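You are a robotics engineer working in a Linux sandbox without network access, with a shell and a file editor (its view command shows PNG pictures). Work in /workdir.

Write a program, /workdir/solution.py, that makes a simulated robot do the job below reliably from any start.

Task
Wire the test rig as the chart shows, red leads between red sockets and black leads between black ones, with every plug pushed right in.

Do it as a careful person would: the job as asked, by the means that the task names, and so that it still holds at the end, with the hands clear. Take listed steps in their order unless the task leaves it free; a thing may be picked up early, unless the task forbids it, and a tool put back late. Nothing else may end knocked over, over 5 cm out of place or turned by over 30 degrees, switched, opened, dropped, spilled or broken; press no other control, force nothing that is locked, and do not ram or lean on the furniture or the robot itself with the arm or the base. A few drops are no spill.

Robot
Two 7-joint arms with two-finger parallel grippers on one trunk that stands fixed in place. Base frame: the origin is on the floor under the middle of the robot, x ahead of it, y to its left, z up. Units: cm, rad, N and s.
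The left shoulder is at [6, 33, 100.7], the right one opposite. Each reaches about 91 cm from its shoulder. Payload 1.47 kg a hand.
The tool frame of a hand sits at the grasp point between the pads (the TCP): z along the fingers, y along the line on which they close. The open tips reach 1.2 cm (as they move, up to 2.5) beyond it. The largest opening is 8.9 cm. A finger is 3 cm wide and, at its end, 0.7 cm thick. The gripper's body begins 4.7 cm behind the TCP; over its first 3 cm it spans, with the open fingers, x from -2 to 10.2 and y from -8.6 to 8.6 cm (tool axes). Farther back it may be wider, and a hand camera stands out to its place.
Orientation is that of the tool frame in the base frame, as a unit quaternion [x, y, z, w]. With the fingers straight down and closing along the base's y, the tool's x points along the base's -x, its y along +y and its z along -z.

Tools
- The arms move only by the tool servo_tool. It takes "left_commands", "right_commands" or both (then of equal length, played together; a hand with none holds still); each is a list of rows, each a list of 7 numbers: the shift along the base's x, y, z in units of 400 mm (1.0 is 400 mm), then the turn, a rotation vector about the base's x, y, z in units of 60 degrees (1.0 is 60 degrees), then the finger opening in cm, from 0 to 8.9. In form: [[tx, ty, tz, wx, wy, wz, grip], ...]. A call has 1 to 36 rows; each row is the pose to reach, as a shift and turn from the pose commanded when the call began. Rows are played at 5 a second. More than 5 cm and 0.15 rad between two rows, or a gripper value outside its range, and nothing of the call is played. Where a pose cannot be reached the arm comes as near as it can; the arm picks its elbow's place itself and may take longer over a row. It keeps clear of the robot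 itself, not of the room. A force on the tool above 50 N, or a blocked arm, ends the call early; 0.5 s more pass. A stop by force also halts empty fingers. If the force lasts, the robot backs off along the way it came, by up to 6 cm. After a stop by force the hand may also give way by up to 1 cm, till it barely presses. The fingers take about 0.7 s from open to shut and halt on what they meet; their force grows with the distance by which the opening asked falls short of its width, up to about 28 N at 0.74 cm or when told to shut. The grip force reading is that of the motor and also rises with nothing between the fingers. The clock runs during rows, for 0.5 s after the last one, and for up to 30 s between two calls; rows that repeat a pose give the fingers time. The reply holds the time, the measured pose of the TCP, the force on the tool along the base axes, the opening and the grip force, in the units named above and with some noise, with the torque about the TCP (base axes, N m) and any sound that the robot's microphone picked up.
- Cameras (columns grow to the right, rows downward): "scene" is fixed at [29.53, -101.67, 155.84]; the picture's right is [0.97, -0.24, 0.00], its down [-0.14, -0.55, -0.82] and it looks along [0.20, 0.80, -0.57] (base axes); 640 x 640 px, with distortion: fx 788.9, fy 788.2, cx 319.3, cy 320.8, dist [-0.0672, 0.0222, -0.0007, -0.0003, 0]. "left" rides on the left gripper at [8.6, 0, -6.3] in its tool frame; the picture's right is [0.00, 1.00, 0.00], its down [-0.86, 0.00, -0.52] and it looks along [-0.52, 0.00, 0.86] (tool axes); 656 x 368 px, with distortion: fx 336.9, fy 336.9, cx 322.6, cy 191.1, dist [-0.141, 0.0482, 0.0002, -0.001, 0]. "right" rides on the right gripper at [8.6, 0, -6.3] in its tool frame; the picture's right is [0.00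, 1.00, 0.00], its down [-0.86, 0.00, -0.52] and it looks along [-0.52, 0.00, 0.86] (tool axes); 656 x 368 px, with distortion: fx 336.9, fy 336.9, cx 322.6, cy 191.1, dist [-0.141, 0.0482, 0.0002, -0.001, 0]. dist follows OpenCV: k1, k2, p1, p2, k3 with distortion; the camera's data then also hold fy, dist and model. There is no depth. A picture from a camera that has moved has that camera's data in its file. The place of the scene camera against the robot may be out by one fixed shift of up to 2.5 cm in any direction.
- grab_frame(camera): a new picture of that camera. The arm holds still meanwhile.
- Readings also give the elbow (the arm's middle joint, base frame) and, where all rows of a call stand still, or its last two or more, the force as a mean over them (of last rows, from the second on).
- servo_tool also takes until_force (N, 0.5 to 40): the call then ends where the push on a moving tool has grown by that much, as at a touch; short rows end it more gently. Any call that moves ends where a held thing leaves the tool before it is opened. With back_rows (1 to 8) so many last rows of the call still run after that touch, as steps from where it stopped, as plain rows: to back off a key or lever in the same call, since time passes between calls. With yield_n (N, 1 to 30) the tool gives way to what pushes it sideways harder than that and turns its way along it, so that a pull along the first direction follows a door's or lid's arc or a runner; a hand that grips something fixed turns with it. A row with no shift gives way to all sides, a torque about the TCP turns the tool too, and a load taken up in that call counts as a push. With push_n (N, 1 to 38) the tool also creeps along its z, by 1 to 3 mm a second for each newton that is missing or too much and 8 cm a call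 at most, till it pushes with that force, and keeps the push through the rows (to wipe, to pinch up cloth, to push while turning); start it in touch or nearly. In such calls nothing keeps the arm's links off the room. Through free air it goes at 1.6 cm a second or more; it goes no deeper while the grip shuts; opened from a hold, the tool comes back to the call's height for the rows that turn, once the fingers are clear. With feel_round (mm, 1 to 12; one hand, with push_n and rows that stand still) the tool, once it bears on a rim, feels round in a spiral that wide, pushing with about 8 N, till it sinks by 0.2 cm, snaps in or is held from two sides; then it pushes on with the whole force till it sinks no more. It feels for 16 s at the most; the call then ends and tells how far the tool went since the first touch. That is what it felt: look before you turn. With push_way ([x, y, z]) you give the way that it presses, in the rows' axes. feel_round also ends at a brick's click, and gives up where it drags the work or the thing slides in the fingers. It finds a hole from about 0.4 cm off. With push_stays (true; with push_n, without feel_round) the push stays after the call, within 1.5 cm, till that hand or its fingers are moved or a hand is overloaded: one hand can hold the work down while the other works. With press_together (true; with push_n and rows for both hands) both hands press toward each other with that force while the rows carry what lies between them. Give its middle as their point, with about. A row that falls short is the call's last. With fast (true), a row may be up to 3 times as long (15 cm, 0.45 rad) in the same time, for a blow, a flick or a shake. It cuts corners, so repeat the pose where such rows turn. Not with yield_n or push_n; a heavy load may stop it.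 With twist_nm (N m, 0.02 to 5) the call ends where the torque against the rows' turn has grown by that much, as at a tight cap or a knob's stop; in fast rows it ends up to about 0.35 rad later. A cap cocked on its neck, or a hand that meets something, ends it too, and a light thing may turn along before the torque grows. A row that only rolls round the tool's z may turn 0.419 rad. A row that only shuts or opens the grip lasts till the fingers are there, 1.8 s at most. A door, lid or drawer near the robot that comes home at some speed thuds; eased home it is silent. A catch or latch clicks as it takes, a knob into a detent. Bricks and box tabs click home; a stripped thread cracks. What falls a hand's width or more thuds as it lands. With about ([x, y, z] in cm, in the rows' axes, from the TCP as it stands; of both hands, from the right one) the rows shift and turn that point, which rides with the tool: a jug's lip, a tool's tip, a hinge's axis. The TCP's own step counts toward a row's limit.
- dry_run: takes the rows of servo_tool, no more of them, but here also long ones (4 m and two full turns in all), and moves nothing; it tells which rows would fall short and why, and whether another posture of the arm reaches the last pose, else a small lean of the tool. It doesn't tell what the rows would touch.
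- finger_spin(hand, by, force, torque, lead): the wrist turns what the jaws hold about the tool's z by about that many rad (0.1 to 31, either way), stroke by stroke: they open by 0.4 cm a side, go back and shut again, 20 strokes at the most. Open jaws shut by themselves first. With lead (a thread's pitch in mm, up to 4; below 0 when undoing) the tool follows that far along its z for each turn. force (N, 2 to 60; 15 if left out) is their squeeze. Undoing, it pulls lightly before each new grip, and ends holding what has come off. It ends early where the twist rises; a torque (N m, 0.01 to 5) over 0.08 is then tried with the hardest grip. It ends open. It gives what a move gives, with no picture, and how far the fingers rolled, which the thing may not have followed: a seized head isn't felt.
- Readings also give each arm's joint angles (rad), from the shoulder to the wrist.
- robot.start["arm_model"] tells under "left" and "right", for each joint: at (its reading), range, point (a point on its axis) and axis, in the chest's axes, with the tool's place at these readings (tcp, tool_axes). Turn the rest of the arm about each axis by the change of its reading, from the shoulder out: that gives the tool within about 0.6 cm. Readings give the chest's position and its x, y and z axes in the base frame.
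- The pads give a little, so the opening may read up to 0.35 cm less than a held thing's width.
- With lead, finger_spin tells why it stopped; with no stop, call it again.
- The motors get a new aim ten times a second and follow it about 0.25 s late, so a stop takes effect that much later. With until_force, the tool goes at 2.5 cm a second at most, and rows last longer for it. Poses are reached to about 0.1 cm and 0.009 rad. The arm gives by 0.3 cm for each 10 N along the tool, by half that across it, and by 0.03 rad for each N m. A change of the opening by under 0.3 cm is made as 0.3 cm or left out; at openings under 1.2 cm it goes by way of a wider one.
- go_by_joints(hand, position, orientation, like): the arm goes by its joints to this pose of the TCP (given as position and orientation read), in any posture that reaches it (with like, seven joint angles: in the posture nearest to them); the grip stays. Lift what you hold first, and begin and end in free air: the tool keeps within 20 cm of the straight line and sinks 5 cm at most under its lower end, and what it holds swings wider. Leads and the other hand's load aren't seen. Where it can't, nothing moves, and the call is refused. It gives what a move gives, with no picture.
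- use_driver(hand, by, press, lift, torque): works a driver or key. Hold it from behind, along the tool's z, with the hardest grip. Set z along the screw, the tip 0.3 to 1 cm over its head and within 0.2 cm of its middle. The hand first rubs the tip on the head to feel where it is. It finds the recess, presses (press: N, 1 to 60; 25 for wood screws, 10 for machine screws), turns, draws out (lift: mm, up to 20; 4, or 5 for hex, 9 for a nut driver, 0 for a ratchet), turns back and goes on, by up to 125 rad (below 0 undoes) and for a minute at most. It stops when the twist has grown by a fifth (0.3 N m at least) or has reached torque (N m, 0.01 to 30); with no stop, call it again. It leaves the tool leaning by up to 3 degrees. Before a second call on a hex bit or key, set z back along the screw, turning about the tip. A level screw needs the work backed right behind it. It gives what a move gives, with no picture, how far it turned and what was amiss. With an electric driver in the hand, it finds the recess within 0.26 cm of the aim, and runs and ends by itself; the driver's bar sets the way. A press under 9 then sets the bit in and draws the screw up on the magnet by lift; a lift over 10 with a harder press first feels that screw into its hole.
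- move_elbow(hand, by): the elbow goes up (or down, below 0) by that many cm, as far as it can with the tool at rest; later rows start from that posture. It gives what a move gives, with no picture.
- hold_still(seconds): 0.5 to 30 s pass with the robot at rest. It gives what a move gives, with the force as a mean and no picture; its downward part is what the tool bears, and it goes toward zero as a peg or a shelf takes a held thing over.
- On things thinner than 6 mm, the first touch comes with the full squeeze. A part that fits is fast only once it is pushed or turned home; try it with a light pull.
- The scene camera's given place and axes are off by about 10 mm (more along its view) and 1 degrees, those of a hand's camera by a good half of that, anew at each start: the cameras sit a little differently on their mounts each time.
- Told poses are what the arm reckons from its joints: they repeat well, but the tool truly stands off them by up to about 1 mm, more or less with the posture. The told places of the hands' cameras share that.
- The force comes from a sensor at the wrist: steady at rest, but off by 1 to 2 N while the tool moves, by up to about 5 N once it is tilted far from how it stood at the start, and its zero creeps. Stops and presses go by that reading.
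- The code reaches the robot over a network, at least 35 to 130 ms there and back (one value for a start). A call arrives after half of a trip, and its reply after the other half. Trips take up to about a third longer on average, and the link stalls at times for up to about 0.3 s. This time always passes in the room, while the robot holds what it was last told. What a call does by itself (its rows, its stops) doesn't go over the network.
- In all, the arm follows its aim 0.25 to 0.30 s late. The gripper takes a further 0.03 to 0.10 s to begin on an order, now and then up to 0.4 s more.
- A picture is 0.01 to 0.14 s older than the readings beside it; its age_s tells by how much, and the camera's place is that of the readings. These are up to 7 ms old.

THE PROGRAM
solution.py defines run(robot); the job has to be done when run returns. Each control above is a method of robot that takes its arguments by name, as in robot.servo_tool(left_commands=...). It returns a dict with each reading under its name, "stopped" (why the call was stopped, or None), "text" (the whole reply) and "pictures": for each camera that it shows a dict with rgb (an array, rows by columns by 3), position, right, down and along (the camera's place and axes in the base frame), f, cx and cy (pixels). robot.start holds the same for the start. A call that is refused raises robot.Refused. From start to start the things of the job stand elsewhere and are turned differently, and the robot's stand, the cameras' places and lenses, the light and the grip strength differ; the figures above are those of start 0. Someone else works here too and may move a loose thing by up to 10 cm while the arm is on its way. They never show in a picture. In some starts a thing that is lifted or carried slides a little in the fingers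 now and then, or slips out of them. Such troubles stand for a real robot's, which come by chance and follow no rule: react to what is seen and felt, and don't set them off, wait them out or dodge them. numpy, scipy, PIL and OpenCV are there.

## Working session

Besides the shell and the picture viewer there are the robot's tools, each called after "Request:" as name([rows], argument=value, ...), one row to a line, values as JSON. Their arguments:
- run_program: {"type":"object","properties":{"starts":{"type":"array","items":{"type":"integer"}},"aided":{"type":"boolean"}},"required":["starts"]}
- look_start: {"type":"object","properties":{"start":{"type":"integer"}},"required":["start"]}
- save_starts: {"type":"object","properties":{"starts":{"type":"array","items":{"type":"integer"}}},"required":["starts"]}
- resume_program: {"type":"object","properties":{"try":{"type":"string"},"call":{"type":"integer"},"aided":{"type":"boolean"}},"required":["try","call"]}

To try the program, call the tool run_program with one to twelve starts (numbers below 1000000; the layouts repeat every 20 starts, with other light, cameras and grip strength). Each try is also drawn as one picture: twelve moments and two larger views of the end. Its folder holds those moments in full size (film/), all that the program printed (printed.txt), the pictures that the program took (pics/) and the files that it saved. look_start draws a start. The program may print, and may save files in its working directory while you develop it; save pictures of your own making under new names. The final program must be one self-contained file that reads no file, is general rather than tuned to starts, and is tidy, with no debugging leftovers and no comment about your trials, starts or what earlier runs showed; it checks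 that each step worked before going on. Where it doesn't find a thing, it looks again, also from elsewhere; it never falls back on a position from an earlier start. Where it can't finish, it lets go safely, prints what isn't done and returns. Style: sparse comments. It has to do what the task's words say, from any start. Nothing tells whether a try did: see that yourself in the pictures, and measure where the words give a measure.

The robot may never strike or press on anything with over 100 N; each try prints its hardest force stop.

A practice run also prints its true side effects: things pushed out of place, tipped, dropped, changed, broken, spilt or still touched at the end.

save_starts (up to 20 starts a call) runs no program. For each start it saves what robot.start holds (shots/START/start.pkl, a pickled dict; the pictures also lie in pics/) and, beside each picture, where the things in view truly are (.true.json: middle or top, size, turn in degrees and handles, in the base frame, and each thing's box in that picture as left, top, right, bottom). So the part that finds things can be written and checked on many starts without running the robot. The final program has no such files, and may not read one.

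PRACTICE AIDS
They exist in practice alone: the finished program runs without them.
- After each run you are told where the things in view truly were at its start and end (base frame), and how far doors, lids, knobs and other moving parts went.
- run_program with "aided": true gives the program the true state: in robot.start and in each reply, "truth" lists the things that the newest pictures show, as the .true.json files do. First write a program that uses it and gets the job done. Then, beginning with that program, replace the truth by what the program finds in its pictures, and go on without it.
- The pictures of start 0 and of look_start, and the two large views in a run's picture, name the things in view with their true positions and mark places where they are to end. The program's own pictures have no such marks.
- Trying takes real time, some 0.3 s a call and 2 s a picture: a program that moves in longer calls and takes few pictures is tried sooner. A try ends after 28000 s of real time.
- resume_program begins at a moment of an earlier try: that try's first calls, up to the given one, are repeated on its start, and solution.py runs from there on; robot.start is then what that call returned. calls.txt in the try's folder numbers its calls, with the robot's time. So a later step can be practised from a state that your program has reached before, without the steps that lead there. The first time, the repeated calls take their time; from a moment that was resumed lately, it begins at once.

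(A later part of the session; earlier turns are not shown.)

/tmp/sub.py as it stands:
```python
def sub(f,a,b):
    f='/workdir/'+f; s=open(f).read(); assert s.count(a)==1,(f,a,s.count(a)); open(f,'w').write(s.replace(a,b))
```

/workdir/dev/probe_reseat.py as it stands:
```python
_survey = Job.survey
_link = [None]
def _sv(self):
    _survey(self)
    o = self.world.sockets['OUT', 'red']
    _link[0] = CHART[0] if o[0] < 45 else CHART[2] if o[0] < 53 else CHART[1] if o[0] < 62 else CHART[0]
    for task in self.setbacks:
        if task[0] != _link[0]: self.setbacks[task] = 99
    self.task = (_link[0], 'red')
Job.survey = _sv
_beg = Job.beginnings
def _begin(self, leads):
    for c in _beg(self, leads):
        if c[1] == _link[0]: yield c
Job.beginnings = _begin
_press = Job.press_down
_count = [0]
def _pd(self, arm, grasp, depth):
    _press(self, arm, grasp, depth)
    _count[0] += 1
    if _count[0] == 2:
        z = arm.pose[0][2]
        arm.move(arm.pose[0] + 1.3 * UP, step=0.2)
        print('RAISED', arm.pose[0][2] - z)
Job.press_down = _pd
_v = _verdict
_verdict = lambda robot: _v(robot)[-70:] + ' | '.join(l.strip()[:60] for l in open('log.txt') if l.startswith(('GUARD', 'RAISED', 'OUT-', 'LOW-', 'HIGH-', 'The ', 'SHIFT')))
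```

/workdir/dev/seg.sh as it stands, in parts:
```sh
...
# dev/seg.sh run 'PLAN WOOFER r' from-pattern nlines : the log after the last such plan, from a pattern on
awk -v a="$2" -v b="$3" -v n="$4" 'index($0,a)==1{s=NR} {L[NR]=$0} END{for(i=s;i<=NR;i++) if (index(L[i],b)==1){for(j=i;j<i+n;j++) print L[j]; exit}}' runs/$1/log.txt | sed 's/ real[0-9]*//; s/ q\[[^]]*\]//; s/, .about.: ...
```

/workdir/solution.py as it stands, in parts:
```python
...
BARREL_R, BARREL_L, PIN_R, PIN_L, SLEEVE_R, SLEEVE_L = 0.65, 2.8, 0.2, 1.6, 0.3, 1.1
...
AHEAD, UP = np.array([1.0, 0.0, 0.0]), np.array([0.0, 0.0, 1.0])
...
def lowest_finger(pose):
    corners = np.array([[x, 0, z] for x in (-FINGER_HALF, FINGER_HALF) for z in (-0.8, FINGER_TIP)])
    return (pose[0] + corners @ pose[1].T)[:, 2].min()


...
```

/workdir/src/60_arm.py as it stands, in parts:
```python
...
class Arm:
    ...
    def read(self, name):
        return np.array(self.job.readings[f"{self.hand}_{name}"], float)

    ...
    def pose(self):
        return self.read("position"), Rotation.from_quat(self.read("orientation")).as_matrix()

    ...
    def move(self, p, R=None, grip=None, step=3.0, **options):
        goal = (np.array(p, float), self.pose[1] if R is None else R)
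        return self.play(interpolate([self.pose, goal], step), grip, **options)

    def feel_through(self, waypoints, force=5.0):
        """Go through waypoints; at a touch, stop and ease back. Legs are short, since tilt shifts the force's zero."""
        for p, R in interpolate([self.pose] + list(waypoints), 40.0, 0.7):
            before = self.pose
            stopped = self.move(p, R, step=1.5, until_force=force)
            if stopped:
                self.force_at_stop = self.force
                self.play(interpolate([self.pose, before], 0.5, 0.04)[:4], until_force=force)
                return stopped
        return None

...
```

```bash
cd /workdir; grep "stopped" runs/043_start253/log.txt | grep -v "changed by as much" | cut -c1-360; echo; sed -n 222,345p runs/043_start253/log.txt | cut -c1-200 | grep -v "^  #.* look\|STROKE" | sed 's/stopped in row/STOP/; s/(left hand).*//; s/real[0-9]* //' | head -100
```

```text
  #91 servo right n8 {'push_n': 22, 'feel_round': 5, 'about': [2.3381420421016976, -0.09483748149105638, -3.299231698555686]} t192.1 real333 p[45.64, 18.48, 82.37] F[0.1, 0.5, -1.9] w1.24 q[ 1.16  0.78  0.08  1.74 -1.7   1.22  2.5 ]  stopped in row 8 (right hand): it sank and bears again, or is held from two sides; the commanded pose is now t ['heard: snap']
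  #145 servo left n8 {'push_n': 22, 'feel_round': 5, 'about': [1.3891070339855152, 2.0830422319888653, -3.5366917116485856]} t295.4 real503 p[42.49, 29.13, 82.85] F[0.4, -0.8, 1.3] w1.21 q[-1.04 -0.95  1.83  2.67 -0.48  0.56  2.24]  stopped in row 8 (left hand): it sank and bears again, or is held from two sides; the commanded pose is now th 
  #254 servo right n2 {'until_force': 6} t491.6 real854 p[29.62, 12.93, 77.65] F[0.4, 0.3, 2.2] w0.32 q[ 1.06  0.44  0.04  2.06 -0.03  0.64  0.07]  stopped in row 2 (right hand): the force on the tool passed its limit at 50 N (the readings are from after the 
  #308 servo right n8 {'push_n': 22, 'feel_round': 5, 'about': [2.0959901952437114, 1.3310567395048272, -3.4732381380834667]} t634.0 real1081 p[41.69, 29.84, 83.41] F[1.4, 0.3, -2.1] w1.21 q[ 0.81  0.8   0.45  1.72 -2.28  0.91  2.37]  stopped in row 8 (right hand): it sank and bears again, or is held from two sides; the commanded pose is now t 
  #342 servo right n8 {'push_n': 22, 'feel_round': 5, 'about': [2.1085270161331895, 1.276535559293415, -3.65028355144712]} t693.6 real1201 p[41.81, 29.87, 83.01] F[1.4, 2.1, -2.6] w1.21 q[ 0.81  0.83  0.46  1.72 -2.33  0.98  2.42]  stopped in row 8 (right hand): it sank and bears again, or is held from two sides; the commanded pose is now t ['heard: snap']
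  #396 servo right n8 {'push_n': 22, 'feel_round': 5, 'about': [2.030214353866689, 0.4102130329860224, -3.114085938515842]} t848.7 real1391 p[45.86, 14.59, 82.07] F[0.5, 1.5, -1.6] w1.28 q[ 1.36  0.68 -0.23  2.03 -2.02  1.06  2.81]  stopped in row 8 (right hand): it sank and bears again, or is held from two sides; the commanded pose is now t ['heard: snap']
  #477 servo right n8 {'push_n': 22, 'feel_round': 5, 'about': [1.948727757073926, 1.23850927566435, -3.066053022083918]} t1009.5 real1575 p[41.69, 26.48, 82.55] F[1.3, 2.0, -2.0] w1.21 q[ 0.7   0.85  0.57  1.9  -2.54  1.23  2.52]  stopped in row 8 (right hand): it sank and bears again, or is held from two sides; the commanded pose is now t ['heard: snap']

  #137 servo left n6 {'until_force': 5.0} t273.7 p[30.86, 34.6, 87.24] F[0.0, 0.6, -0.6] w1.21 q[-0.2  -0.29  0.09  2.6   0.07  1.22  0.09]   
  #138 servo left n5 {'until_force': 5.0} t275.3 p[32.64, 32.99, 87.22] F[0.1, 0.4, -0.2] w1.21 q[-0.24 -0.29  0.07  2.61  0.25  1.17  0.43]   
  #139 servo left n5 {'until_force': 5.0} t278.2 p[36.47, 29.47, 87.2] F[-0.1, 0.5, -0.7] w1.21 q[-0.2  -0.46  0.38  2.75  0.1   0.81  0.9 ]   
  #140 servo left n5 {'until_force': 5.0} t280.9 p[40.48, 25.96, 87.15] F[0.2, 0.1, -0.3] w1.21 q[-0.45 -0.45  0.93  2.72 -0.31  0.64  1.57]   
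  #141 servo left n7 {'until_force': 5.0} t283.3 p[42.71, 29.68, 89.11] F[0.7, 0.1, -0.7] w1.21 q[-0.86 -0.85  1.54  2.71 -0.55  0.64  2.09]   
  #142 servo left n2 {'until_force': 5.0} t284.5 p[42.76, 29.64, 87.65] F[0.4, -0.3, -0.7] w1.21 q[-0.91 -0.86  1.6   2.71 -0.55  0.61  2.13]   
HELD [0.08 0.02 0.11] [-0.92  0.    0.38] 0.01 [0.65 0.69 0.41] [0.1  0.03 0.  ] 0.71
  #144 servo left n19 {'until_force': 4} t288.4 p[42.34, 28.94, 84.32] F[0.8, 0.1, 0.4] w1.21 q[-0.99 -0.91  1.76  2.69 -0.51  0.57  2.21]  STOP 12 
FIRST [ 0.02 -0.03 -0.23]
  #145 servo left n8 {'push_n': 22, 'feel_round': 5, 'about': [1.3891070339855152, 2.0830422319888653, -3.5366917116485856]} t295.4 p[42.49, 29.13, 82.85] F[0.4, -0.8, 1.3] w1.21 q[-1.04 -0.95
PUSHED 1.66 False
  #146 servo left n1  t296.4 p[42.48, 29.19, 82.88] F[-0.9, 0.0, 3.4] w1.87 q[-1.04 -0.95  1.83  2.67 -0.48  0.56  2.24]   
  #147 servo left n1  t297.1 p[42.52, 29.13, 83.39] F[0.4, 0.0, -0.9] w1.93 q[-1.03 -0.94  1.81  2.67 -0.48  0.57  2.23]   
  #148 servo left n1  t298.1 p[42.53, 29.13, 83.39] F[1.0, -0.1, -0.7] w1.21 q[-1.03 -0.94  1.81  2.67 -0.48  0.57  2.23]   
  #149 servo left n8 {'until_force': 14} t300.3 p[42.52, 29.18, 87.06] F[0.3, -0.3, -1.2] w1.21 q[-0.92 -0.9   1.66  2.69 -0.5   0.62  2.15]   
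  #150 servo left n1 {'until_force': 5.0} t301.1 p[42.59, 29.21, 87.67] F[0.5, 0.0, -1.1] w1.21 q[-0.9  -0.9   1.63  2.7  -0.51  0.63  2.13]   
HELD [-0.13  0.02 -0.17] [-0.93  0.    0.37] 0.01 [0.61 0.7  0.24] [0.15 0.05 0.  ] 0.69
  #152 servo left n1 {'until_force': 4} t302.7 p[41.52, 29.15, 86.75] F[0.5, 0.0, -1.1] w1.21 q[-0.88 -0.9   1.66  2.72 -0.49  0.63  2.15]   
  #153 servo left n1 {'until_force': 4} t303.8 p[41.62, 29.13, 85.48] F[0.3, 0.0, -1.0] w1.21 q[-0.93 -0.91  1.72  2.71 -0.48  0.61  2.18]   
  #154 servo left n9 {'until_force': 2.5} t305.9 p[41.62, 29.12, 84.78] F[0.6, -0.2, -0.3] w1.21 q[-0.95 -0.92  1.75  2.71 -0.48  0.59  2.19]  STOP 8 
  #155 servo left n9 {'until_force': 3} t308.5 p[45.29, 28.89, 84.78] F[0.2, -0.2, -0.8] w1.21 q[-1.1  -0.96  1.78  2.61 -0.49  0.55  2.16]   
  #156 servo left n4 {'until_force': 6} t310.6 p[41.63, 29.21, 85.03] F[0.4, 0.0, -1.0] w1.21 q[-0.94 -0.93  1.73  2.71 -0.47  0.59  2.18]   
  #157 servo left n2 {'until_force': 5.0} t311.9 p[41.48, 29.03, 86.82] F[0.0, -0.2, -1.0] w1.21 q[-0.87 -0.91  1.66  2.72 -0.47  0.63  2.14]   
  #158 servo left n2 {'until_force': 4} t313.1 p[43.25, 29.01, 86.8] F[0.0, -0.1, -1.0] w1.21 q[-0.95 -0.92  1.68  2.68 -0.48  0.6   2.12]   
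  #159 servo left n1 {'until_force': 4} t314.2 p[43.16, 29.06, 85.44] F[0.5, 0.1, -1.1] w1.21 q[-0.99 -0.92  1.74  2.67 -0.5   0.59  2.17]   
  #160 servo left n8 {'until_force': 2.5} t316.1 p[43.18, 29.04, 84.79] F[0.6, 0.1, -0.5] w1.21 q[-1.01 -0.93  1.76  2.67 -0.49  0.58  2.18]  STOP 7 
  #161 servo left n13 {'until_force': 3} t319.3 p[37.95, 29.26, 84.79] F[0.3, 0.1, -1.1] w1.21 q[-0.77 -0.88  1.7   2.79 -0.44  0.66  2.21]   
  #162 servo left n6 {'until_force': 6} t322.0 p[43.13, 29.04, 85.02] F[0.4, -0.2, -1.1] w1.21 q[-1.   -0.94  1.75  2.67 -0.48  0.58  2.17]   
  #163 servo left n2 {'until_force': 5.0} t323.3 p[43.17, 29.14, 86.78] F[0.3, -0.1, -1.1] w1.21 q[-0.96 -0.9   1.68  2.68 -0.52  0.61  2.15]   
  #164 servo left n1 {'until_force': 4} t324.3 p[42.52, 29.76, 86.78] F[0.4, -0.1, -1.0] w1.21 q[-0.93 -0.9   1.66  2.71 -0.52  0.6   2.15]   
  #165 servo left n1 {'until_force': 4} t325.4 p[42.3, 29.86, 85.52] F[0.5, 0.1, -1.1] w1.21 q[-0.95 -0.91  1.7   2.72 -0.52  0.56  2.18]   
  #166 servo left n9 {'until_force': 2.5} t327.5 p[42.47, 29.87, 84.81] F[0.7, 0.0, -0.7] w1.21 q[-0.98 -0.92  1.73  2.71 -0.51  0.55  2.19]  STOP 7 
  #167 servo left n13 {'until_force': 3} t330.7 p[42.08, 24.62, 84.79] F[0.6, -0.1, -1.0] w1.21 q[-0.96 -0.9   1.81  2.58 -0.43  0.73  2.18]   
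  #168 servo left n6 {'until_force': 6} t333.4 p[42.42, 29.91, 85.07] F[0.3, -0.1, -0.9] w1.21 q[-0.98 -0.94  1.74  2.7  -0.48  0.57  2.17]   
  #169 servo left n2 {'until_force': 5.0} t334.6 p[42.4, 29.88, 86.7] F[0.3, 0.0, -0.9] w1.21 q[-0.93 -0.91  1.66  2.72 -0.52  0.59  2.15]   
  #170 servo left n2 {'until_force': 4} t335.8 p[42.37, 28.22, 86.83] F[0.5, 0.0, -1.2] w1.21 q[-0.92 -0.89  1.68  2.67 -0.49  0.65  2.15]   
  #171 servo left n1 {'until_force': 4} t336.9 p[42.39, 28.26, 85.46] F[0.2, -0.1, -1.2] w1.21 q[-0.95 -0.91  1.73  2.68 -0.48  0.62  2.17]   
  #172 servo left n8 {'until_force': 2.5} t338.9 p[42.35, 28.28, 84.79] F[0.6, 0.1, -0.2] w1.21 q[-0.97 -0.92  1.76  2.67 -0.48  0.61  2.19]  STOP 7 
GUARD [0.63 0.63 0.61 0.58 0.54 0.49 0.45 0.41 0.37 0.32 0.28 0.24 0.21 0.17 0.49 0.48 0.48 0.47 0.46 0.45 0.44 0.43 0.42 0.41 0.41 0.4  0.39 0.38]
  #173 servo left n1 {'until_force': 6} t339.7 p[42.37, 28.29, 85.09] F[0.3, 0.2, -1.2] w1.21 q[-0.96 -0.92  1.75  2.67 -0.48  0.61  2.18]   
  #174 servo left n2 {'until_force': 5.0} t341.1 p[42.33, 28.3, 86.73] F[0.5, 0.0, -1.1] w1.21 q[-0.92 -0.9   1.68  2.68 -0.48  0.65  2.14]   
  #175 servo left n2 {'until_force': 5.0} t342.4 p[42.68, 29.56, 87.78] F[0.4, 0.1, -1.2] w1.21 q[-0.9  -0.89  1.61  2.71 -0.51  0.61  2.11]   
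HELD [-0.04  0.02 -0.04] [-0.93  0.    0.36] 0.01 [0.57 0.69 0.36] [0.12 0.05 0.  ] 0.69
GUARD [1.42 1.28 1.14 0.89 0.66 0.61 0.56 0.51 0.47 0.43 0.39 0.35 0.31 0.28 0.24 0.21 0.18 0.15 0.12 0.09 0.45 0.45 0.46 0.46 0.46 0.46 0.46 0.46 0.47 0.47 0.47 0.47 0.47 0.47 0.47 0.47 0.48 0.48 0.4
FIRST [0.1  0.16 3.  ]
PUSHED -2.97 False
  #177 servo left n2 {'until_force': 14} t343.9 p[42.69, 29.51, 88.74] F[0.2, -0.2, -1.4] w1.21 q[-0.87 -0.89  1.57  2.71 -0.52  0.62  2.09]   
  #178 servo left n1 {'until_force': 5.0} t344.9 p[42.65, 29.61, 87.84] F[0.3, 0.1, -1.3] w1.21 q[-0.9  -0.91  1.62  2.71 -0.51  0.61  2.12]   
HELD [0.01 0.02 0.01] [-0.93  0.    0.36] 0.0 [0.57 0.71 0.38] [0.15 0.03 0.  ] 0.71
  #180 servo left n2 {'until_force': 4} t346.7 p[41.83, 28.61, 86.74] F[0.5, 0.0, -1.2] w1.21 q[-0.89 -0.9   1.67  2.7  -0.48  0.64  2.14]   
  #181 servo left n1 {'until_force': 4} t347.8 p[41.7, 28.59, 85.48] F[0.4, -0.2, -1.2] w1.21 q[-0.92 -0.92  1.72  2.7  -0.47  0.62  2.17]   
  #182 servo left n9 {'until_force': 2.5} t349.9 p[41.82, 28.53, 84.8] F[0.6, -0.1, -0.5] w1.21 q[-0.95 -0.93  1.76  2.69 -0.46  0.61  2.18]  STOP 8 
  #183 servo left n12 {'until_force': 3} t351.5 p[42.56, 29.39, 84.75] F[0.4, 0.2, -0.9] w1.21 q[-0.99 -0.94  1.75  2.69 -0.48  0.56  2.18]  STOP 5 
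  #184 servo left n2 {'until_force': 6} t352.6 p[41.73, 28.53, 85.1] F[0.2, 0.1, -0.9] w1.21 q[-0.94 -0.92  1.74  2.69 -0.46  0.61  2.17]   
  #185 servo left n2 {'until_force': 5.0} t353.8 p[41.78, 28.53, 86.78] F[0.3, -0.1, -1.3] w1.21 q[-0.89 -0.91  1.67  2.7  -0.47  0.64  2.13]   
  #186 servo left n2 {'until_force': 4} t355.0 p[42.94, 29.67, 86.74] F[0.5, 0.7, -1.5] w1.21 q[-0.95 -0.93  1.68  2.7  -0.49  0.58  2.13]   
  #187 servo left n1 {'until_force': 4} t356.1 p[43.01, 29.65, 85.49] F[0.1, 0.2, -1.2] w1.21 q[-0.99 -0.94  1.72  2.69 -0.48  0.56  2.15]   
GUARD [0.42 0.39 0.36 0.34 0.31 0.29 0.26 0.24 0.22 0.19 0.47 0.47 0.47 0.47 0.47 0.47 0.47 0.47 0.47 0.47]
  #188 servo left n14 {'until_force': 3} t359.6 p[39.11, 26.01, 84.83] F[0.3, 0.0, -1.1] w1.21 q[-0.82 -0.89  1.76  2.68 -0.4   0.73  2.18]   
  #189 servo left n6 {'until_force': 6} t362.2 p[42.9, 29.73, 85.07] F[0.4, -0.1, -0.9] w1.21 q[-0.99 -0.94  1.74  2.69 -0.48  0.56  2.17]   
  #190 servo left n2 {'until_force': 5.0} t363.5 p[42.89, 29.6, 86.78] F[0.3, 0.1, -1.2] w1.21 q[-0.95 -0.93  1.68  2.7  -0.49  0.59  2.13]   
  #191 servo left n1 {'until_force': 4} t364.5 p[41.87, 29.77, 86.8] F[0.5, -0.4, -1.1] w1.21 q[-0.9  -0.92  1.66  2.73 -0.48  0.6   2.13]   
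  #192 servo left n1 {'until_force': 4} t365.6 p[41.83, 29.64, 85.43] F[0.4, 0.0, -0.8] w1.21 q[-0.94 -0.93  1.71  2.72 -0.47  0.58  2.16]   
  #193 servo left n8 {'until_force': 2.5} t367.6 p[41.84, 29.61, 84.78] F[0.6, -0.2, -0.4] w1.21 q[-0.96 -0.94  1.75  2.71 -0.46  0.57  2.18]  STOP 7 
  #194 servo left n12 {'until_force': 3} t370.6 p[45.01, 26.31, 84.76] F[0.3, 0.1, -0.9] w1.21 q[-1.07 -0.95  1.81  2.56 -0.44  0.63  2.14]   
  #195 servo left n5 {'until_force': 6} t373.1 p[41.75, 29.64, 85.06] F[0.4, 0.0, -1.2] w1.21 q[-0.94 -0.95  1.73  2.72 -0.45  0.57  2.16]   
  #196 servo left n2 {'until_force': 5.0} t374.3 p[41.82, 29.67, 86.76] F[0.5, -0.2, -1.2] w1.21 q[-0.89 -0.93  1.66  2.73 -0.46  0.6   2.12]   
  #197 servo left n2 {'until_force': 4} t375.5 p[42.96, 28.53, 86.8] F[0.4, 0.0, -1.3] w1.21 q[-0.94 -0.93  1.69  2.67 -0.45  0.62  2.11]   
  #198 servo left n1 {'until_force': 4} t376.6 p[42.96, 28.56, 85.48] F[0.5, 0.1, -1.1] w1.21 q[-0.98 -0.94  1.74  2.67 -0.46  0.6   2.15]   
GUARD [0.44 0.39 0.36 0.33 0.3  0.28 0.25 0.22 0.2  0.17 0.49 0.49 0.49 0.49 0.49 0.5  0.5  0.5  0.5  0.5 ]
  #199 servo left n14 {'until_force': 3} t380.1 p[39.25, 32.27, 84.78] F[0.2, 0.0, -1.1] w1.21 q[-0.85 -0.95  1.69  2.84 -0.46  0.53  2.19]   
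  #200 servo left n6 {'until_force': 6} t382.7 p[42.92, 28.62, 85.13] F[0.5, 0.0, -1.2] w1.21 q[-0.99 -0.95  1.75  2.67 -0.44  0.59  2.15]   
  #201 servo left n2 {'until_force': 5.0} t384.0 p[42.86, 28.48, 86.69] F[0.4, 0.0, -1.3] w1.21 q[-0.94 -0.92  1.7   2.67 -0.47  0.62  2.13]   
  #202 servo left n2 {'until_force': 5.0} t385.2 p[42.7, 29.57, 87.77] F[0.2, 0.0, -1.1] w1.21 q[-0.9  -0.92  1.62  2.71 -0.5   0.6   2.11]   
HELD [-0.04 -0.06  0.01] [-0.94  0.    0.33] 0.04 [0.57 0.67 0.4 ] [0.1  0.07 0.  ] 0.68
GUARD [ 1.09  0.82  0.58  0.31  0.07  0.01 -0.04 -0.09 -0.14 -0.19 -0.23 -0.27 -0.31 -0.35 -0.38 -0.42 -0.45 -0.49 -0.52 -0.55  0.45  0.46  0.47  0.47  0.48  0.48  0.48  0.48  0.48  0.48  0.48  0.48  
  0.49  0.49  0.49  0.49]
FIRST [0.32 0.55 3.05]
PUSHED -2.96 False
  #204 servo left n2 {'until_force': 14} t386.8 p[42.66, 29.62, 88.81] F[0.5, 0.0, -1.3] w1.21 q[-0.87 -0.91  1.58  2.72 -0.5   0.61  2.08]   
  #205 servo left n1 {'until_force': 5.0} t387.8 p[42.68, 29.34, 87.73] F[0.4, -0.1, -0.8] w1.21 q[-0.91 -0.95  1.66  2.7  -0.49  0.61  2.13]   
HELD [-0.04  0.02 -0.05] [-0.94  0.    0.33] 0.0 [0.64 0.71 0.47] [0.08 0.03 0.  ] 0.77
  #207 servo left n1 {'until_force': 4} t389.4 p[41.7, 29.58, 86.73] F[0.5, 0.0, -1.0] w1.21 q[-0.89 -0.95  1.69  2.73 -0.48  0.61  2.16]   
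GUARD [0.55 0.12 0.43 0.44]
  #208 servo left n1 {'until_force': 4} t390.2 p[41.72, 29.55, 86.75] F[0.6, 0.2, -1.2] w1.21 q[-0.89 -0.95  1.69  2.72 -0.48  0.61  2.16]   
  #209 servo left n1 {'until_force': 5.0} t391.1 p[41.66, 29.49, 86.75] F[0.5, 0.0, -1.1] w1.21 q[-0.89 -0.95  1.69  2.72 -0.48  0.61  2.16]   
GUARD [0.57 0.34 0.19 0.44 0.46 0.49]
  #210 servo left n1 {'until_force': 4} t391.9 p[41.67, 29.49, 86.75] F[0.5, -0.1, -0.9] w1.21 q[-0.89 -0.95  1.69  2.72 -0.48  0.61  2.16]   
GUARD [0.57 0.34 0.19 0.44 0.46 0.49]
  #211 servo left n1 {'until_force': 5.0} t392.7 p[41.67, 29.49, 86.75] F[0.4, 0.1, -1.1] w1.21 q[-0.89 -0.95  1.69  2.72 -0.48  0.61  2.16]   
GUARD [0.57 0.14 0.44 0.46]
  #212 servo left n1 {'until_force': 4} t393.5 p[41.67, 29.49, 86.75] F[0.5, 0.0, -1.0] w1.21 q[-0.89 -0.95  1.69  2.72 -0.48  0.61  2.16]   
GUARD [0.57 0.14 0.44 0.46]
  #213 servo left n1 {'until_force': 5.0} t394.2 p[41.67, 29.49, 86.75] F[0.4, 0.0, -1.1] w1.21 q[-0.89 -0.95  1.69  2.72 -0.48  0.61  2.16]   
  #214 servo left n1 {'until_force': 4} t395.3 p[41.92, 28.38, 86.69] F[0.4, -0.1, -1.3] w1.21 q[-0.9  -0.95  1.71  2.69 -0.46  0.64  2.15]   
GUARD [0.54 0.13 0.47 0.48]
  #215 servo left n1 {'until_force': 4} t396.1 p[41.92, 28.39, 86.68] F[0.6, 0.1, -1.3] w1.21 q[-0.9  -0.95  1.71  2.69 -0.46  0.64  2.15]   
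  #216 servo left n1 {'until_force': 5.0} t396.8 p[42.08, 28.42, 86.81] F[0.2, 0.0, -1.0] w1.21 q[-0.9  -0.95  1.71  2.69 -0.46  0.64  2.15]   
  #217 servo left n2 {'until_force': 5.0} t398.0 p[42.62, 29.53, 87.69] F[0.0, 0.0, -1.3] w1.21 q[-0.91 -0.95  1.67  2.7  -0.48  0.62  2.13]   
HELD [0.01 0.02 0.01] [-0.94  0.    0.33] 0.0 [0.65 0.71 0.46] [0.1  0.03 0.  ] 0.76
```

```bash
cd /workdir; n=$(grep -n "  #243 " runs/043_start253/log.txt | cut -d: -f1); sed -n "$((n-22)),$((n+26))p" runs/043_start253/log.txt | cut -c1-230 | sed 's/stopped in row/STOP/; s/(left hand).*//; s/real[0-9]* //'; grep "  #254 " runs/043_start253/log.txt | cut -c150-; grep -n "^254\|^ *254" runs/043_start253/calls.txt | cut -c1-600
```

```text
  #222 servo left n2 {'until_force': 6} t402.3 p[42.62, 29.58, 89.67] F[0.4, 0.0, -1.5] w1.21 q[-0.85 -0.94  1.58  2.71 -0.49  0.65  2.08]   
  #223 servo left n7 {'until_force': 6} t405.1 p[39.28, 24.76, 89.78] F[0.2, -0.3, -0.8] w1.21 q[-0.37 -0.75  1.18  2.88 -0.68  0.56  1.54]   
  #224 servo left n7 {'until_force': 6} t408.0 p[36.01, 20.17, 89.73] F[0.6, 0.0, -0.8] w1.21 q[ 0.11 -0.63  0.69  2.88 -0.56  0.65  0.74]   
  #225 servo left n7 {'until_force': 6} t410.8 p[32.74, 15.65, 89.62] F[0.2, 0.2, -0.6] w1.21 q[ 0.42 -0.47  0.39  2.73 -0.33  0.86 -0.01]   
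  #226 servo left n7 {'until_force': 6} t413.7 p[29.38, 10.87, 89.82] F[0.4, 0.5, -0.6] w1.21 q[ 0.57 -0.22  0.31  2.45 -0.16  1.15 -0.62]   
  #227 servo left n8 {'until_force': 6} t419.2 p[29.39, 10.9, 77.98] F[0.3, 0.0, 0.1] w1.21 q[ 0.55  0.08  0.32  2.55 -0.34  0.8  -0.43]   
  #228 servo left n4 {'until_force': 3} t420.8 p[29.49, 10.82, 77.3] F[0.8, 0.6, 1.3] w1.21 q[ 0.55  0.1   0.32  2.55 -0.36  0.78 -0.41]  STOP 4 
  #229 servo left n1  t421.8 p[29.39, 10.87, 77.3] F[-0.1, 0.7, 0.1] w3.01 q[ 0.55  0.1   0.32  2.55 -0.36  0.78 -0.41]   
  #230 servo left n2 {'until_force': 5} t424.4 p[29.35, 9.77, 82.18] F[0.2, 0.5, -0.9] w3.01 q[ 0.56 -0.02  0.34  2.5  -0.26  0.93 -0.49]   
OUT-IN, red: a plug did not go home
  #231 servo left n1 {'until_force': 5.0} t425.2 p[29.37, 9.78, 82.15] F[0.2, 0.4, -0.7] w3.01 q[ 0.56 -0.02  0.34  2.5  -0.26  0.93 -0.49]   
  #232 servo left n8 {'until_force': 5.0} t430.3 p[29.4, 9.81, 93.44] F[0.2, 0.6, -0.4] w3.01 q[ 0.57 -0.24  0.33  2.36 -0.14  1.27 -0.63]   
  #233 servo left n1  t431.6 p[29.4, 9.8, 93.44] F[0.3, 0.5, -0.5] w8.87 q[ 0.57 -0.24  0.33  2.36 -0.14  1.27 -0.63]   
  #234 go_by left n0  t433.9 p[28.07, 9.03, 98.26] F[0.4, 0.2, -1.0] w8.87 q[ 0.41 -0.49  0.56  2.41 -0.09  1.25  0.14] dq 0.01  
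  #235 go_by left n0  t435.5 p[27.13, 9.08, 100.63] F[0.1, 0.0, -0.7] w8.87 q[ 0.22 -0.73  0.8   2.45 -0.04  1.23  0.92] dq 0.01  
  #236 go_by left n0  t437.1 p[27.33, 10.33, 100.59] F[0.4, 0.2, -1.0] w8.87 q[ 0.04 -0.98  1.04  2.5   0.02  1.21  1.69] dq 0.00  
  #237 look left 272_left.png
  #238 servo left n5  t439.7 p[37.74, 11.54, 101.87] F[0.1, 0.0, -0.7] w8.87 q[-0.05 -0.51  0.74  2.31 -0.08  1.13  1.05]   
  #239 look left 274_left.png
  #240 servo left n4  t441.3 p[38.78, 26.95, 102.07] F[0.3, 0.3, -0.6] w8.87 q[-0.17 -0.66  0.47  2.47 -0.07  1.15  1.04]   
  #241 look left 276_left.png
  #242 servo left n5  t443.0 p[28.37, 25.94, 101.37] F[0.6, 0.2, -1.0] w8.87 q[-0.08 -1.22  0.67  2.72  0.09  1.31  1.61]   
  #243 look left 278_left.png
SEEN 5 views 4 bench 73.98
      0 IN r[47.83 18.4  81.25][-0. -0. -1.]0.91 mate 5 6.5 cord 50 gap 1.4 
      1  r[ 23.73 -23.18  74.83][ 0.07  1.   -0.06]0.96 mate 2 3.2 cord 51 gap 17.7 
      2  r[ 27.69 -23.68  74.79][ 0.04  1.   -0.03]0.95 mate 1 3.2 cord 51 gap 13.7 
      3  r[34.09 10.36 74.73][-0.21  0.98 -0.02]0.90 mate 4 3.2 cord 50 gap 10.0 
      4  r[37.61 11.51 74.7 ][-0.29  0.96  0.05]0.90 mate 3 3.2 cord 50 gap 6.5 
      5  r[31.49 12.73 74.71][0.81 0.59 0.02]0.70 mate 0 6.5 cord 50 gap 12.7 
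      0  b[31.24 30.3  74.59][0.19 0.98 0.  ]0.92 mate 1 6.2 cord 51 gap 9.0 UNDER
      1  b[35.38 29.57 74.54][0.15 0.99 0.02]0.91 mate 0 6.2 cord 51 gap 4.8 
      2  b[ 36.65 -20.19  74.55][0.33 0.94 0.02]0.89 mate 4 3.2 cord 52 gap 4.8 
      3  b[27.88 -1.21 74.69][0.24 0.96 0.11]0.86 mate 5 2.7 cord 55 gap 15.7 
      4  b[ 32.35 -19.99  74.61][0.33 0.94 0.01]0.85 mate 2 3.2 cord 52 gap 9.1 
      5  b[23.7  -0.29 74.73][0.22 0.98 0.02]0.75 mate 3 2.7 cord 55 gap 19.9 
   option 0.00 OUT r[31.49 12.73 74.71][0.81 0.59 0.02]0.70 left cost 11.10 grasp 5.94 barrel retreat [-0.02 -0.01  1.  
SHIFT r[31.49 12.73 74.71][0.81 0.59 0.02]0.70 right cost 2.13 grasp 1.67 cord retreat [-0.13 -0.15  0.98] axis [-1.  0.  0.] centre [-0.5   0.    1.52] open 3.0
  #244 servo left n10  t475.7 p[44.03, 31.95, 136.79] F[1.3, -1.2, -0.7] w8.87 q[ 0.03 -0.79  0.01  2.04 -0.04  0.87  0.84]   
  #245 servo right n1  t476.7 p[43.94, -41.02, 136.68] F[0.4, 0.5, -2.6] w3.01 q[ 1.06 -1.07 -0.45  1.96 -0.98  1.25  0.49]   
  #246 go_by right n0  t477.9 p[44.3, -14.61, 127.78] F[1.0, 0.0, -1.8] w3.01 q[ 1.03 -0.69 -0.28  2.08 -0.64  1.02  0.4 ] dq 0.06  
  #247 go_by right n0  t479.1 p[38.67, 3.1, 109.67] F[1.0, -0.1, -0.7] w3.01 q[ 1.07 -0.34 -0.14  2.19 -0.36  0.82  0.35] dq 0.04  
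  #248 go_by right n0  t480.3 p[28.88, 9.51, 88.95] F[0.8, 0.0, 0.1] w3.01 q[ 1.15  0.03 -0.06  2.31 -0.08  0.61  0.3 ] dq 0.03  
  #249 servo right n8 {'until_force': 3} t485.7 p[30.28, 11.31, 78.22] F[0.9, -0.2, 0.2] w3.01 q[ 1.12  0.33 -0.05  2.29 -0.08  0.34  0.3 ]   
TOUCH False [0.01 0.99 0.  ]
  #250 servo right n1  t486.7 p[30.28, 11.31, 78.23] F[0.9, -0.2, 0.2] w0.32 q[ 1.12  0.33 -0.05  2.29 -0.08  0.34  0.3 ]   
  #251 dry ok
LAY [29.66 12.92 77.16]
  #252 servo right n1 {'until_force': 6} t488.6 p[30.1, 11.02, 79.68] F[0.9, -0.1, -0.1] w0.32 q[ 1.12  0.28 -0.05  2.29 -0.08  0.37  0.29]   
topped in row 2 (right hand): the force on the tool passed its limit at 50 N (the readings are from after the 
254:254 491.6 s servo_tool
```

```bash
cd /workdir; n=$(grep -n "  #252 " runs/043_start253/log.txt | cut -d: -f1); sed -n "$((n)),$((n+14))p" runs/043_start253/log.txt | cut -c1-260 | sed 's/stopped in row/STOP/; s/real[0-9]* //'; sed -n '/^def ways_to_bench/,/^def [a-z]/p' src/70_plan.py;  sed -n '/^def cord_grasps/,/^def [a-z]/p' src/70_plan.py; sed -n '/^class Grasp/,/^def [a-z]/p' src/70_plan.py; python dev/pick.py v/b.png 043_start253 5:0 5:1 6:0 6:1
```

```text
  #252 servo right n1 {'until_force': 6} t488.6 p[30.1, 11.02, 79.68] F[0.9, -0.1, -0.1] w0.32 q[ 1.12  0.28 -0.05  2.29 -0.08  0.37  0.29]   
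  #253 servo right n3 {'until_force': 6} t489.9 p[29.71, 12.89, 79.82] F[0.4, -0.1, 0.5] w0.32 q[ 1.06  0.39  0.04  2.05 -0.02  0.7   0.06]   
  #254 servo right n2 {'until_force': 6} t491.6 p[29.62, 12.93, 77.65] F[0.4, 0.3, 2.2] w0.32 q[ 1.06  0.44  0.04  2.06 -0.03  0.64  0.07]  STOP 2 (right hand): the force on the tool passed its limit at 50 N (the readings are from after the 
  #255 servo right n4 {'until_force': 6} t493.0 p[29.66, 12.91, 79.33] F[0.5, -0.1, 0.3] w0.32 q[ 1.05  0.4   0.04  2.05 -0.02  0.68  0.07]   
SNAG None [-0.5  0.5  2. ]
  #256 servo right n3 {'until_force': 6} t495.4 p[29.63, 10.52, 83.15] F[0.7, -0.1, 0.0] w0.32 q[ 1.1   0.19 -0.01  2.3  -0.08  0.47  0.29]   
  #257 dry ok
LAY [29.66 12.92 77.16]
  #258 servo right n6 {'until_force': 6} t499.5 p[29.66, 10.55, 90.66] F[0.7, -0.1, -0.1] w0.32 q[ 1.08  0.04  0.    2.23 -0.06  0.69  0.27]   
  #259 servo right n3 {'until_force': 6} t501.1 p[29.65, 12.98, 90.72] F[0.1, -0.1, 0.3] w0.32 q[ 1.07  0.22  0.03  1.95 -0.01  0.97  0.06]   
  #260 servo right n10 {'until_force': 6} t507.3 p[29.7, 12.88, 77.6] F[0.4, -0.2, 1.2] w0.32 q[ 1.09  0.44  0.01  2.06 -0.01  0.64  0.06]  STOP 10 (right hand): the force on the tool changed by as much as was asked; the commanded pose now  
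  #261 servo right n4 {'until_force': 6} t508.7 p[29.68, 12.91, 79.53] F[0.6, 0.2, 0.7] w0.32 q[ 1.09  0.4   0.01  2.05 -0.01  0.68  0.06]   
SNAG None [-0.5  0.   1. ]
  #262 servo right n7 {'until_force': 6} t513.3 p[28.84, 9.62, 88.99] F[0.8, -0.3, -0.1] w0.32 q[ 1.11  0.03 -0.02  2.3  -0.07  0.62  0.29]   
  #263 dry ok
def ways_to_bench(world, grasp, pose, clutter, anchor, aim):
    """Waypoints from a pose to where the held thing lies on open bench, the best first.

    `anchor` is the lead's seated plug, if it has one; `aim` is the place along the bench to head for, if any.
    """
    p, R = pose
    here, ways = p + R @ grasp.centre, []
    lying = here[2] < world.bench + 3 and here[0] > world.front - 4 and world.rig_distance(here) > 0.5
    high = p[2] + 1.5 if lying else max(p[2] + 2, world.bench + 15 + 0.3 * grasp.trail)
    places = here[1] + np.array([0, 4, -4, 9, -9]) if aim is None else aim + np.array([0, 3, -3, 7, -7, 12, -12])
    for back, y, yaw in itertools.product((8, 10, 12.5, 15, 18), places, np.arange(12) * np.pi / 6):
        place = np.array([world.row - back, min(y, world.wall - 12), world.bench + BARREL_R])
        goal, turned = grasp.lying(place, yaw)
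        body = place + np.outer([-1.5, 0, 1.5], heading(yaw))
        cost = (np.where(clutter[:, 4:] < 3, 3.0, 4.2) - norm(clutter[:, None, :3] - body)).max(initial=0)
        cost += 0.2 * lying * max(0, (here - place) @ R @ grasp.axis)
        cost += 0.6 * max(0, 7.5 + 0.6 * grasp.trail - world.rig_distance(place))
        cost += 0.5 * max(0, 30 - place[0]) + 0.6 * (1 - np.sin(yaw)) * (grasp.kind == "barrel")
        cost += 0.08 * norm(place - here) + (0 if aim is None else 0.2 * abs(y - aim))
        cost += (0.5 if grasp.kind == "barrel" else 1.5) * norm(turn_between(R, turned))
        cost += 2 * lying * (norm(place - here) + 5 * norm(turn_between(R, turned)) < 3)
        if anchor is not None:
            cost += 2 * max(0, norm(place - 2.5 * heading(yaw) - anchor.tail) - CORD_LENGTH + grasp.trail + 7)
        lifted = p + (high - p[2]) * (grasp.retreat if lying else UP)
        crossing = (np.r_[goal[:2], max(high, goal[2] + 1)], turned)
        if lying and world.rig_distance(np.linspace(here, place, 8)).min() < min(3, world.rig_distance(here) - 0.3):
            continue
        ways.append((cost, [(lifted, R), crossing, (goal + UP, turned)]))
    return [route for _, route in sorted(ways, key=lambda way: way[0])]


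Snag = namedtuple("Snag", "spot leg vanishes foot way")


def find_snag(world, plug):
def cord_grasps(world, plug, plugs, failed):
    """Ways to pinch the cord that leads from a plug, near its loose end."""
    options = []
    for i in range(3, 0 if plug.cord is None else len(plug.cord) - 2, 2):
        trail = CORD_LENGTH - i * CORD_STEP if plug.port else i * CORD_STEP
        if not 3 < trail < 26:
            continue
        spot, axis = plug.cord[i].copy(), unit(plug.cord[i + 2] - plug.cord[i - 2]) * (1 if plug.port else -1)
        lying = abs(spot[2] - world.bench) < 0.8
        if lying:
            spot[2], axis = world.bench + 0.2, unit(axis * [1, 1, 0])
        # Straight over a seated plug, the fingers could catch its cord as well and pull it out.
        if any(segment_distance(spot, socket, socket + 7 * UP) < 2.5 for socket in world.plugged):
            continue
        clutter = clutter_near(plug, plugs, world.bench, spot)
        found = []
        for roll, sense in itertools.product([0] if lying else rolls_about(axis, False), (1, -1)):
            grasp = side_grasp("cord", spot, sense * axis, roll, 0, 2.0 if lying else 3.0, 0.14 if lying else 1.0)
            grasp.trail, grasp.axis = trail, sense * grasp.axis
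            grasp.cost = 0.8 + 0.15 * trail + 1.5 * (1 - grasp.retreat[2]) + risk(world, grasp, clutter, failed)
            found.append(grasp)
        options += cheapest(found)[:2]
    return cheapest(options)


def carry_route(world, grasp, socket, yaw, swing, front):
class Grasp:
    """A pinch on a plug's barrel, its ends or its cord. `centre` and `axis` of what is held are in the tool frame.

    `slack` is how far short of its pose the hand may stop and still take hold; `skew` is how far the closing
    fingers will turn the plug on the bench.
    """

    def __init__(self, kind, centre, axis, p, R, retreat, opening, slack):
        self.kind, self.p, self.R, self.retreat, self.opening, self.slack = kind, p, R, retreat, opening, slack
        self.centre, self.axis = (centre - p) @ R, axis @ R
        self.cost, self.trail, self.skew = 0.0, 0.0, 0.0

    @property
    def tip(self):
        return self.centre + REACH * self.axis

    def holds(self, width):
        return WIDTHS[self.kind][0] < width < WIDTHS[self.kind][1]

    def follow(self, plug):
        """Go along with the plug to its newly measured place."""
        change = turn(np.cross(self.R @ self.axis, turn(self.skew * UP) @ plug.axis))
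        self.R, self.retreat = change @ self.R, change @ self.retreat
        self.p = plug.centre - self.R @ self.centre

    def settle(self, pose):
        """The fingers have closed at this pose and drawn the thing between them."""
        centre = self.p + self.R @ self.centre
        self.p, self.R = pose
        self.centre = (centre - self.p) @ self.R * [1, 0, 1]

    def way_back(self):
        return [(self.p + length * self.retreat, self.R) for length in (5, LOOK_HEIGHT)]

    def contact(self):
        """The length of the barrel that lies between the pads."""
        line = self.centre + np.linspace(-0.5, 0.5, 28)[:, None] * BARREL_L * self.axis
        return BARREL_L * np.mean((np.abs(line[:, 0]) < FINGER_HALF) & (line[:, 2] < FINGER_TIP - 0.03))

    def tip_room(self, world):
        """How much farther the fingertips could go before they touch the bench or a unit."""
        tips = self.p + np.array([[x, side * (self.opening / 2 + y), FINGER_TIP] for x in (-1.5, 0, 1.5)
                                  for side in (-1, 1) for y in (0, 0.7)]) @ self.R.T
        depths = np.arange(-0.3, 1.0, 0.03)
        tips = tips - depths[:, None, None] * self.retreat
        free = np.minimum(world.bench_distance(tips), world.rig_distance(tips)).min(1) > 0
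        return depths[-1 if free.all() else free.argmin()]

    def over(self, place, yaw, height):
        """The tool pose that has the pin upright, its tip `height` over a place."""
        R = frame(-UP, heading(yaw)) @ frame(self.axis, UP).T
        return place + height * UP - R @ self.tip, R

    def sighting(self, place, yaw, height):
        """The pose with the pin upright and its tip `height` up the camera's line of sight to a place."""
        p, R = self.over(place, yaw, 0)
        ray = R @ (self.tip - CAMERA_PLACE)
        return p + ray * height / ray[2], R

    def hover(self, socket, yaw):
        """The pose that shows the hole between the pin's tip and the picture's lower edge."""
        _, down, along = (self.tip - CAMERA_PLACE) @ CAMERA_AXES
        return self.sighting(socket + np.clip(18 * (0.47 - down / along), 0.58, 1.6) * heading(yaw), yaw, 3.0)

    def depth(self, pose, hole):
        return hole[2] - (pose[0] + pose[1] @ self.tip)[2]

    def lying(self, place, yaw):
        """The tool pose that has the held thing level at a place, with the hand over it."""
        R = frame(heading(yaw), -UP) @ frame(self.axis, UP).T
        return place - R @ self.centre, R


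def way_in(axis, roll):
```

```bash
cd /workdir; python - <<'E'
exec(open('/tmp/sub.py').read())
sub('src/60_arm.py','''            stopped = self.move(p, R, step=1.5, until_force=force)
''','''            landing = p[2] < before[0][2] - 0.8 and lowest_finger((p, R)) < self.world.bench + 2.5
            stopped = self.move(p, R, step=0.28 if landing else 1.5, until_force=force)
''')
sub('dev/probe_reseat.py','''    _count[0] += 1
    if _count[0] == 2:
        z = arm.pose[0][2]
        arm.move(arm.pose[0] + 1.3 * UP, step=0.2)
''','''    _count[0] += depth != PIN_L
    if depth != PIN_L and _count[0] in (2, 4):
        arm.move(arm.pose[0] + 1.2 * UP, step=0.4)
        z = arm.pose[0][2]
        arm.move(arm.pose[0] + (0.8 if _count[0] == 2 else 0.65) * UP, step=0.15)
''')
E
grep -n "def lowest_finger" -A4 src/*.py; sh dev/build.sh; cat dev/probe_reseat.py >> solution.py; python -m py_compile solution.py
```

```text
src/70_plan.py:113:def lowest_finger(pose):
src/70_plan.py-114-    corners = np.array([[x, 0, z] for x in (-FINGER_HALF, FINGER_HALF) for z in (-0.8, FINGER_TIP)])
src/70_plan.py-115-    return (pose[0] + corners @ pose[1].T)[:, 2].min()
src/70_plan.py-116-
src/70_plan.py-117-
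built
```

View /workdir/v/b.png

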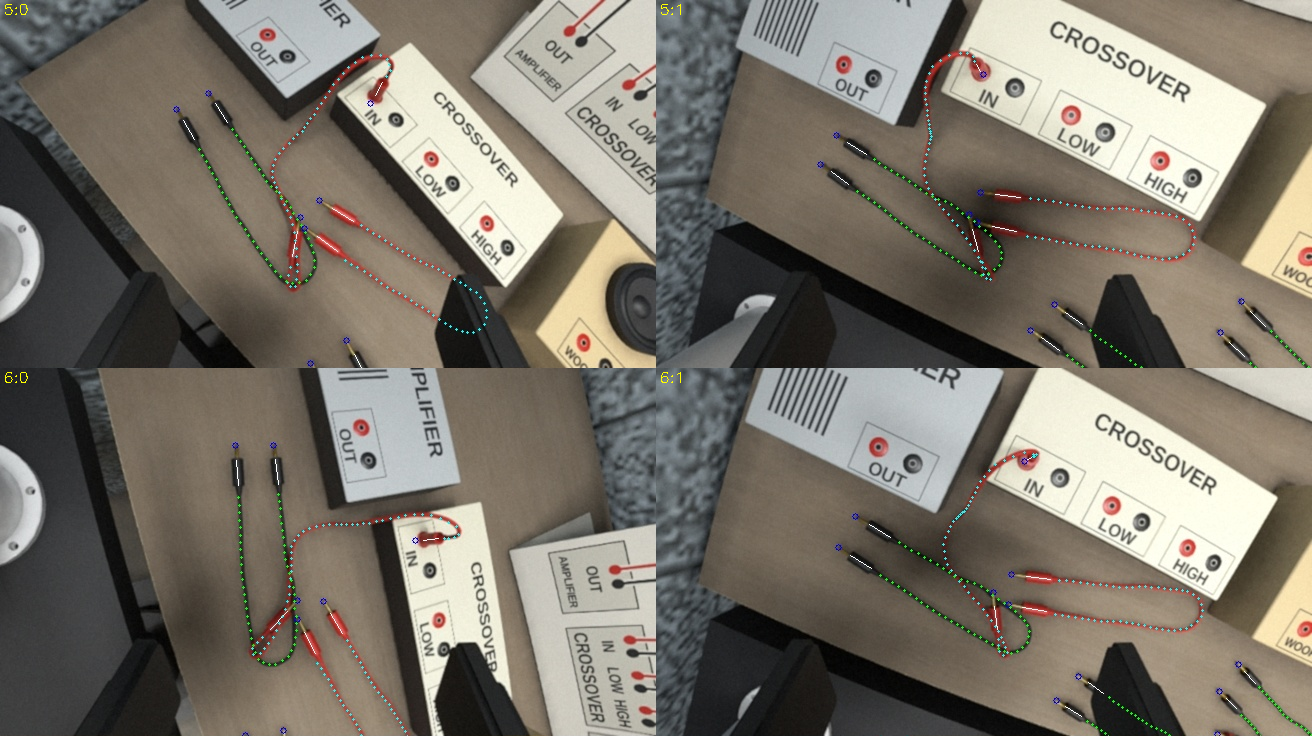

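```bash
cd /workdir; for k in 112 361; do n=$(grep -n "  #$k " runs/043_start253/log.txt | cut -d: -f1); sed -n "$((n)),$((n+40))p" runs/043_start253/log.txt | grep -v "^      \|option" | head -9 | cut -c1-250 | sed 's/stopped in row/STOP/; s/real[0-9]* //'; echo; done
```

```text
  #112 look left 135_left.png
SEEN 3 views 4 bench 73.98
SHIFT r[26.64 38.49 74.59][-0.73  0.69 -0.  ]0.87 left cost 1.73 grasp 0.00 barrel retreat [-0.  0.  1.] axis [-0.98  0.    0.18] centre [-0.52  0.    2.31] open 3.0
  #113 servo left n1  t235.6 p[26.75, 9.7, 100.57] F[0.4, -0.2, -0.6] w3.01 q[ 0.04 -0.94  1.04  2.47  0.02  1.24  1.67]   
OUT-IN, red: the arm found no way to a plug
  #114 servo left n1  t237.3 p[26.75, 9.7, 100.57] F[0.5, 0.3, -0.6] w8.87 q[ 0.04 -0.94  1.04  2.47  0.02  1.24  1.67]   
  #115 servo left n1  t238.1 p[27.25, 10.28, 100.53] F[-0.2, -0.3, -0.5] w8.87 q[ 0.04 -0.98  1.04  2.5   0.01  1.21  1.7 ]   
  #116 look left 140_left.png
  #117 servo left n5  t239.9 p[37.88, 11.61, 101.98] F[-0.5, 0.4, -0.1] w8.87 q[-0.04 -0.51  0.74  2.31 -0.09  1.13  1.05]   

  #361 look left 404_left.png
ARCH red OUT [('IN', 0.24)] OK
SEEN 7 views 4 bench 73.98
SHIFT b[35.39 29.52 74.6 ][0.14 0.99 0.03]0.90 left cost 1.42 grasp 0.76 ends retreat [-0.01 -0.03  1.  ] axis [-0. -1.  0.] centre [ 0.   -0.    2.82] open 4.2
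  #362 servo left n1  t757.8 p[25.76, 8.62, 100.47] F[0.7, -0.2, -0.9] w4.25 q[ 0.1  -1.23  1.04  2.61  0.28  1.1   1.14]   
OUT-IN, black: the arm found no way to a plug
  #363 servo left n1  t760.0 p[25.76, 8.62, 100.47] F[0.8, -0.2, -0.5] w8.87 q[ 0.1  -1.23  1.04  2.61  0.28  1.1   1.14]   
  #364 servo left n1  t761.1 p[26.33, 11.76, 100.42] F[0.9, 0.0, -0.7] w8.87 q[ 0.15 -1.32  1.    2.72  0.27  1.08  1.11]   
  #365 look left 409_left.png
```

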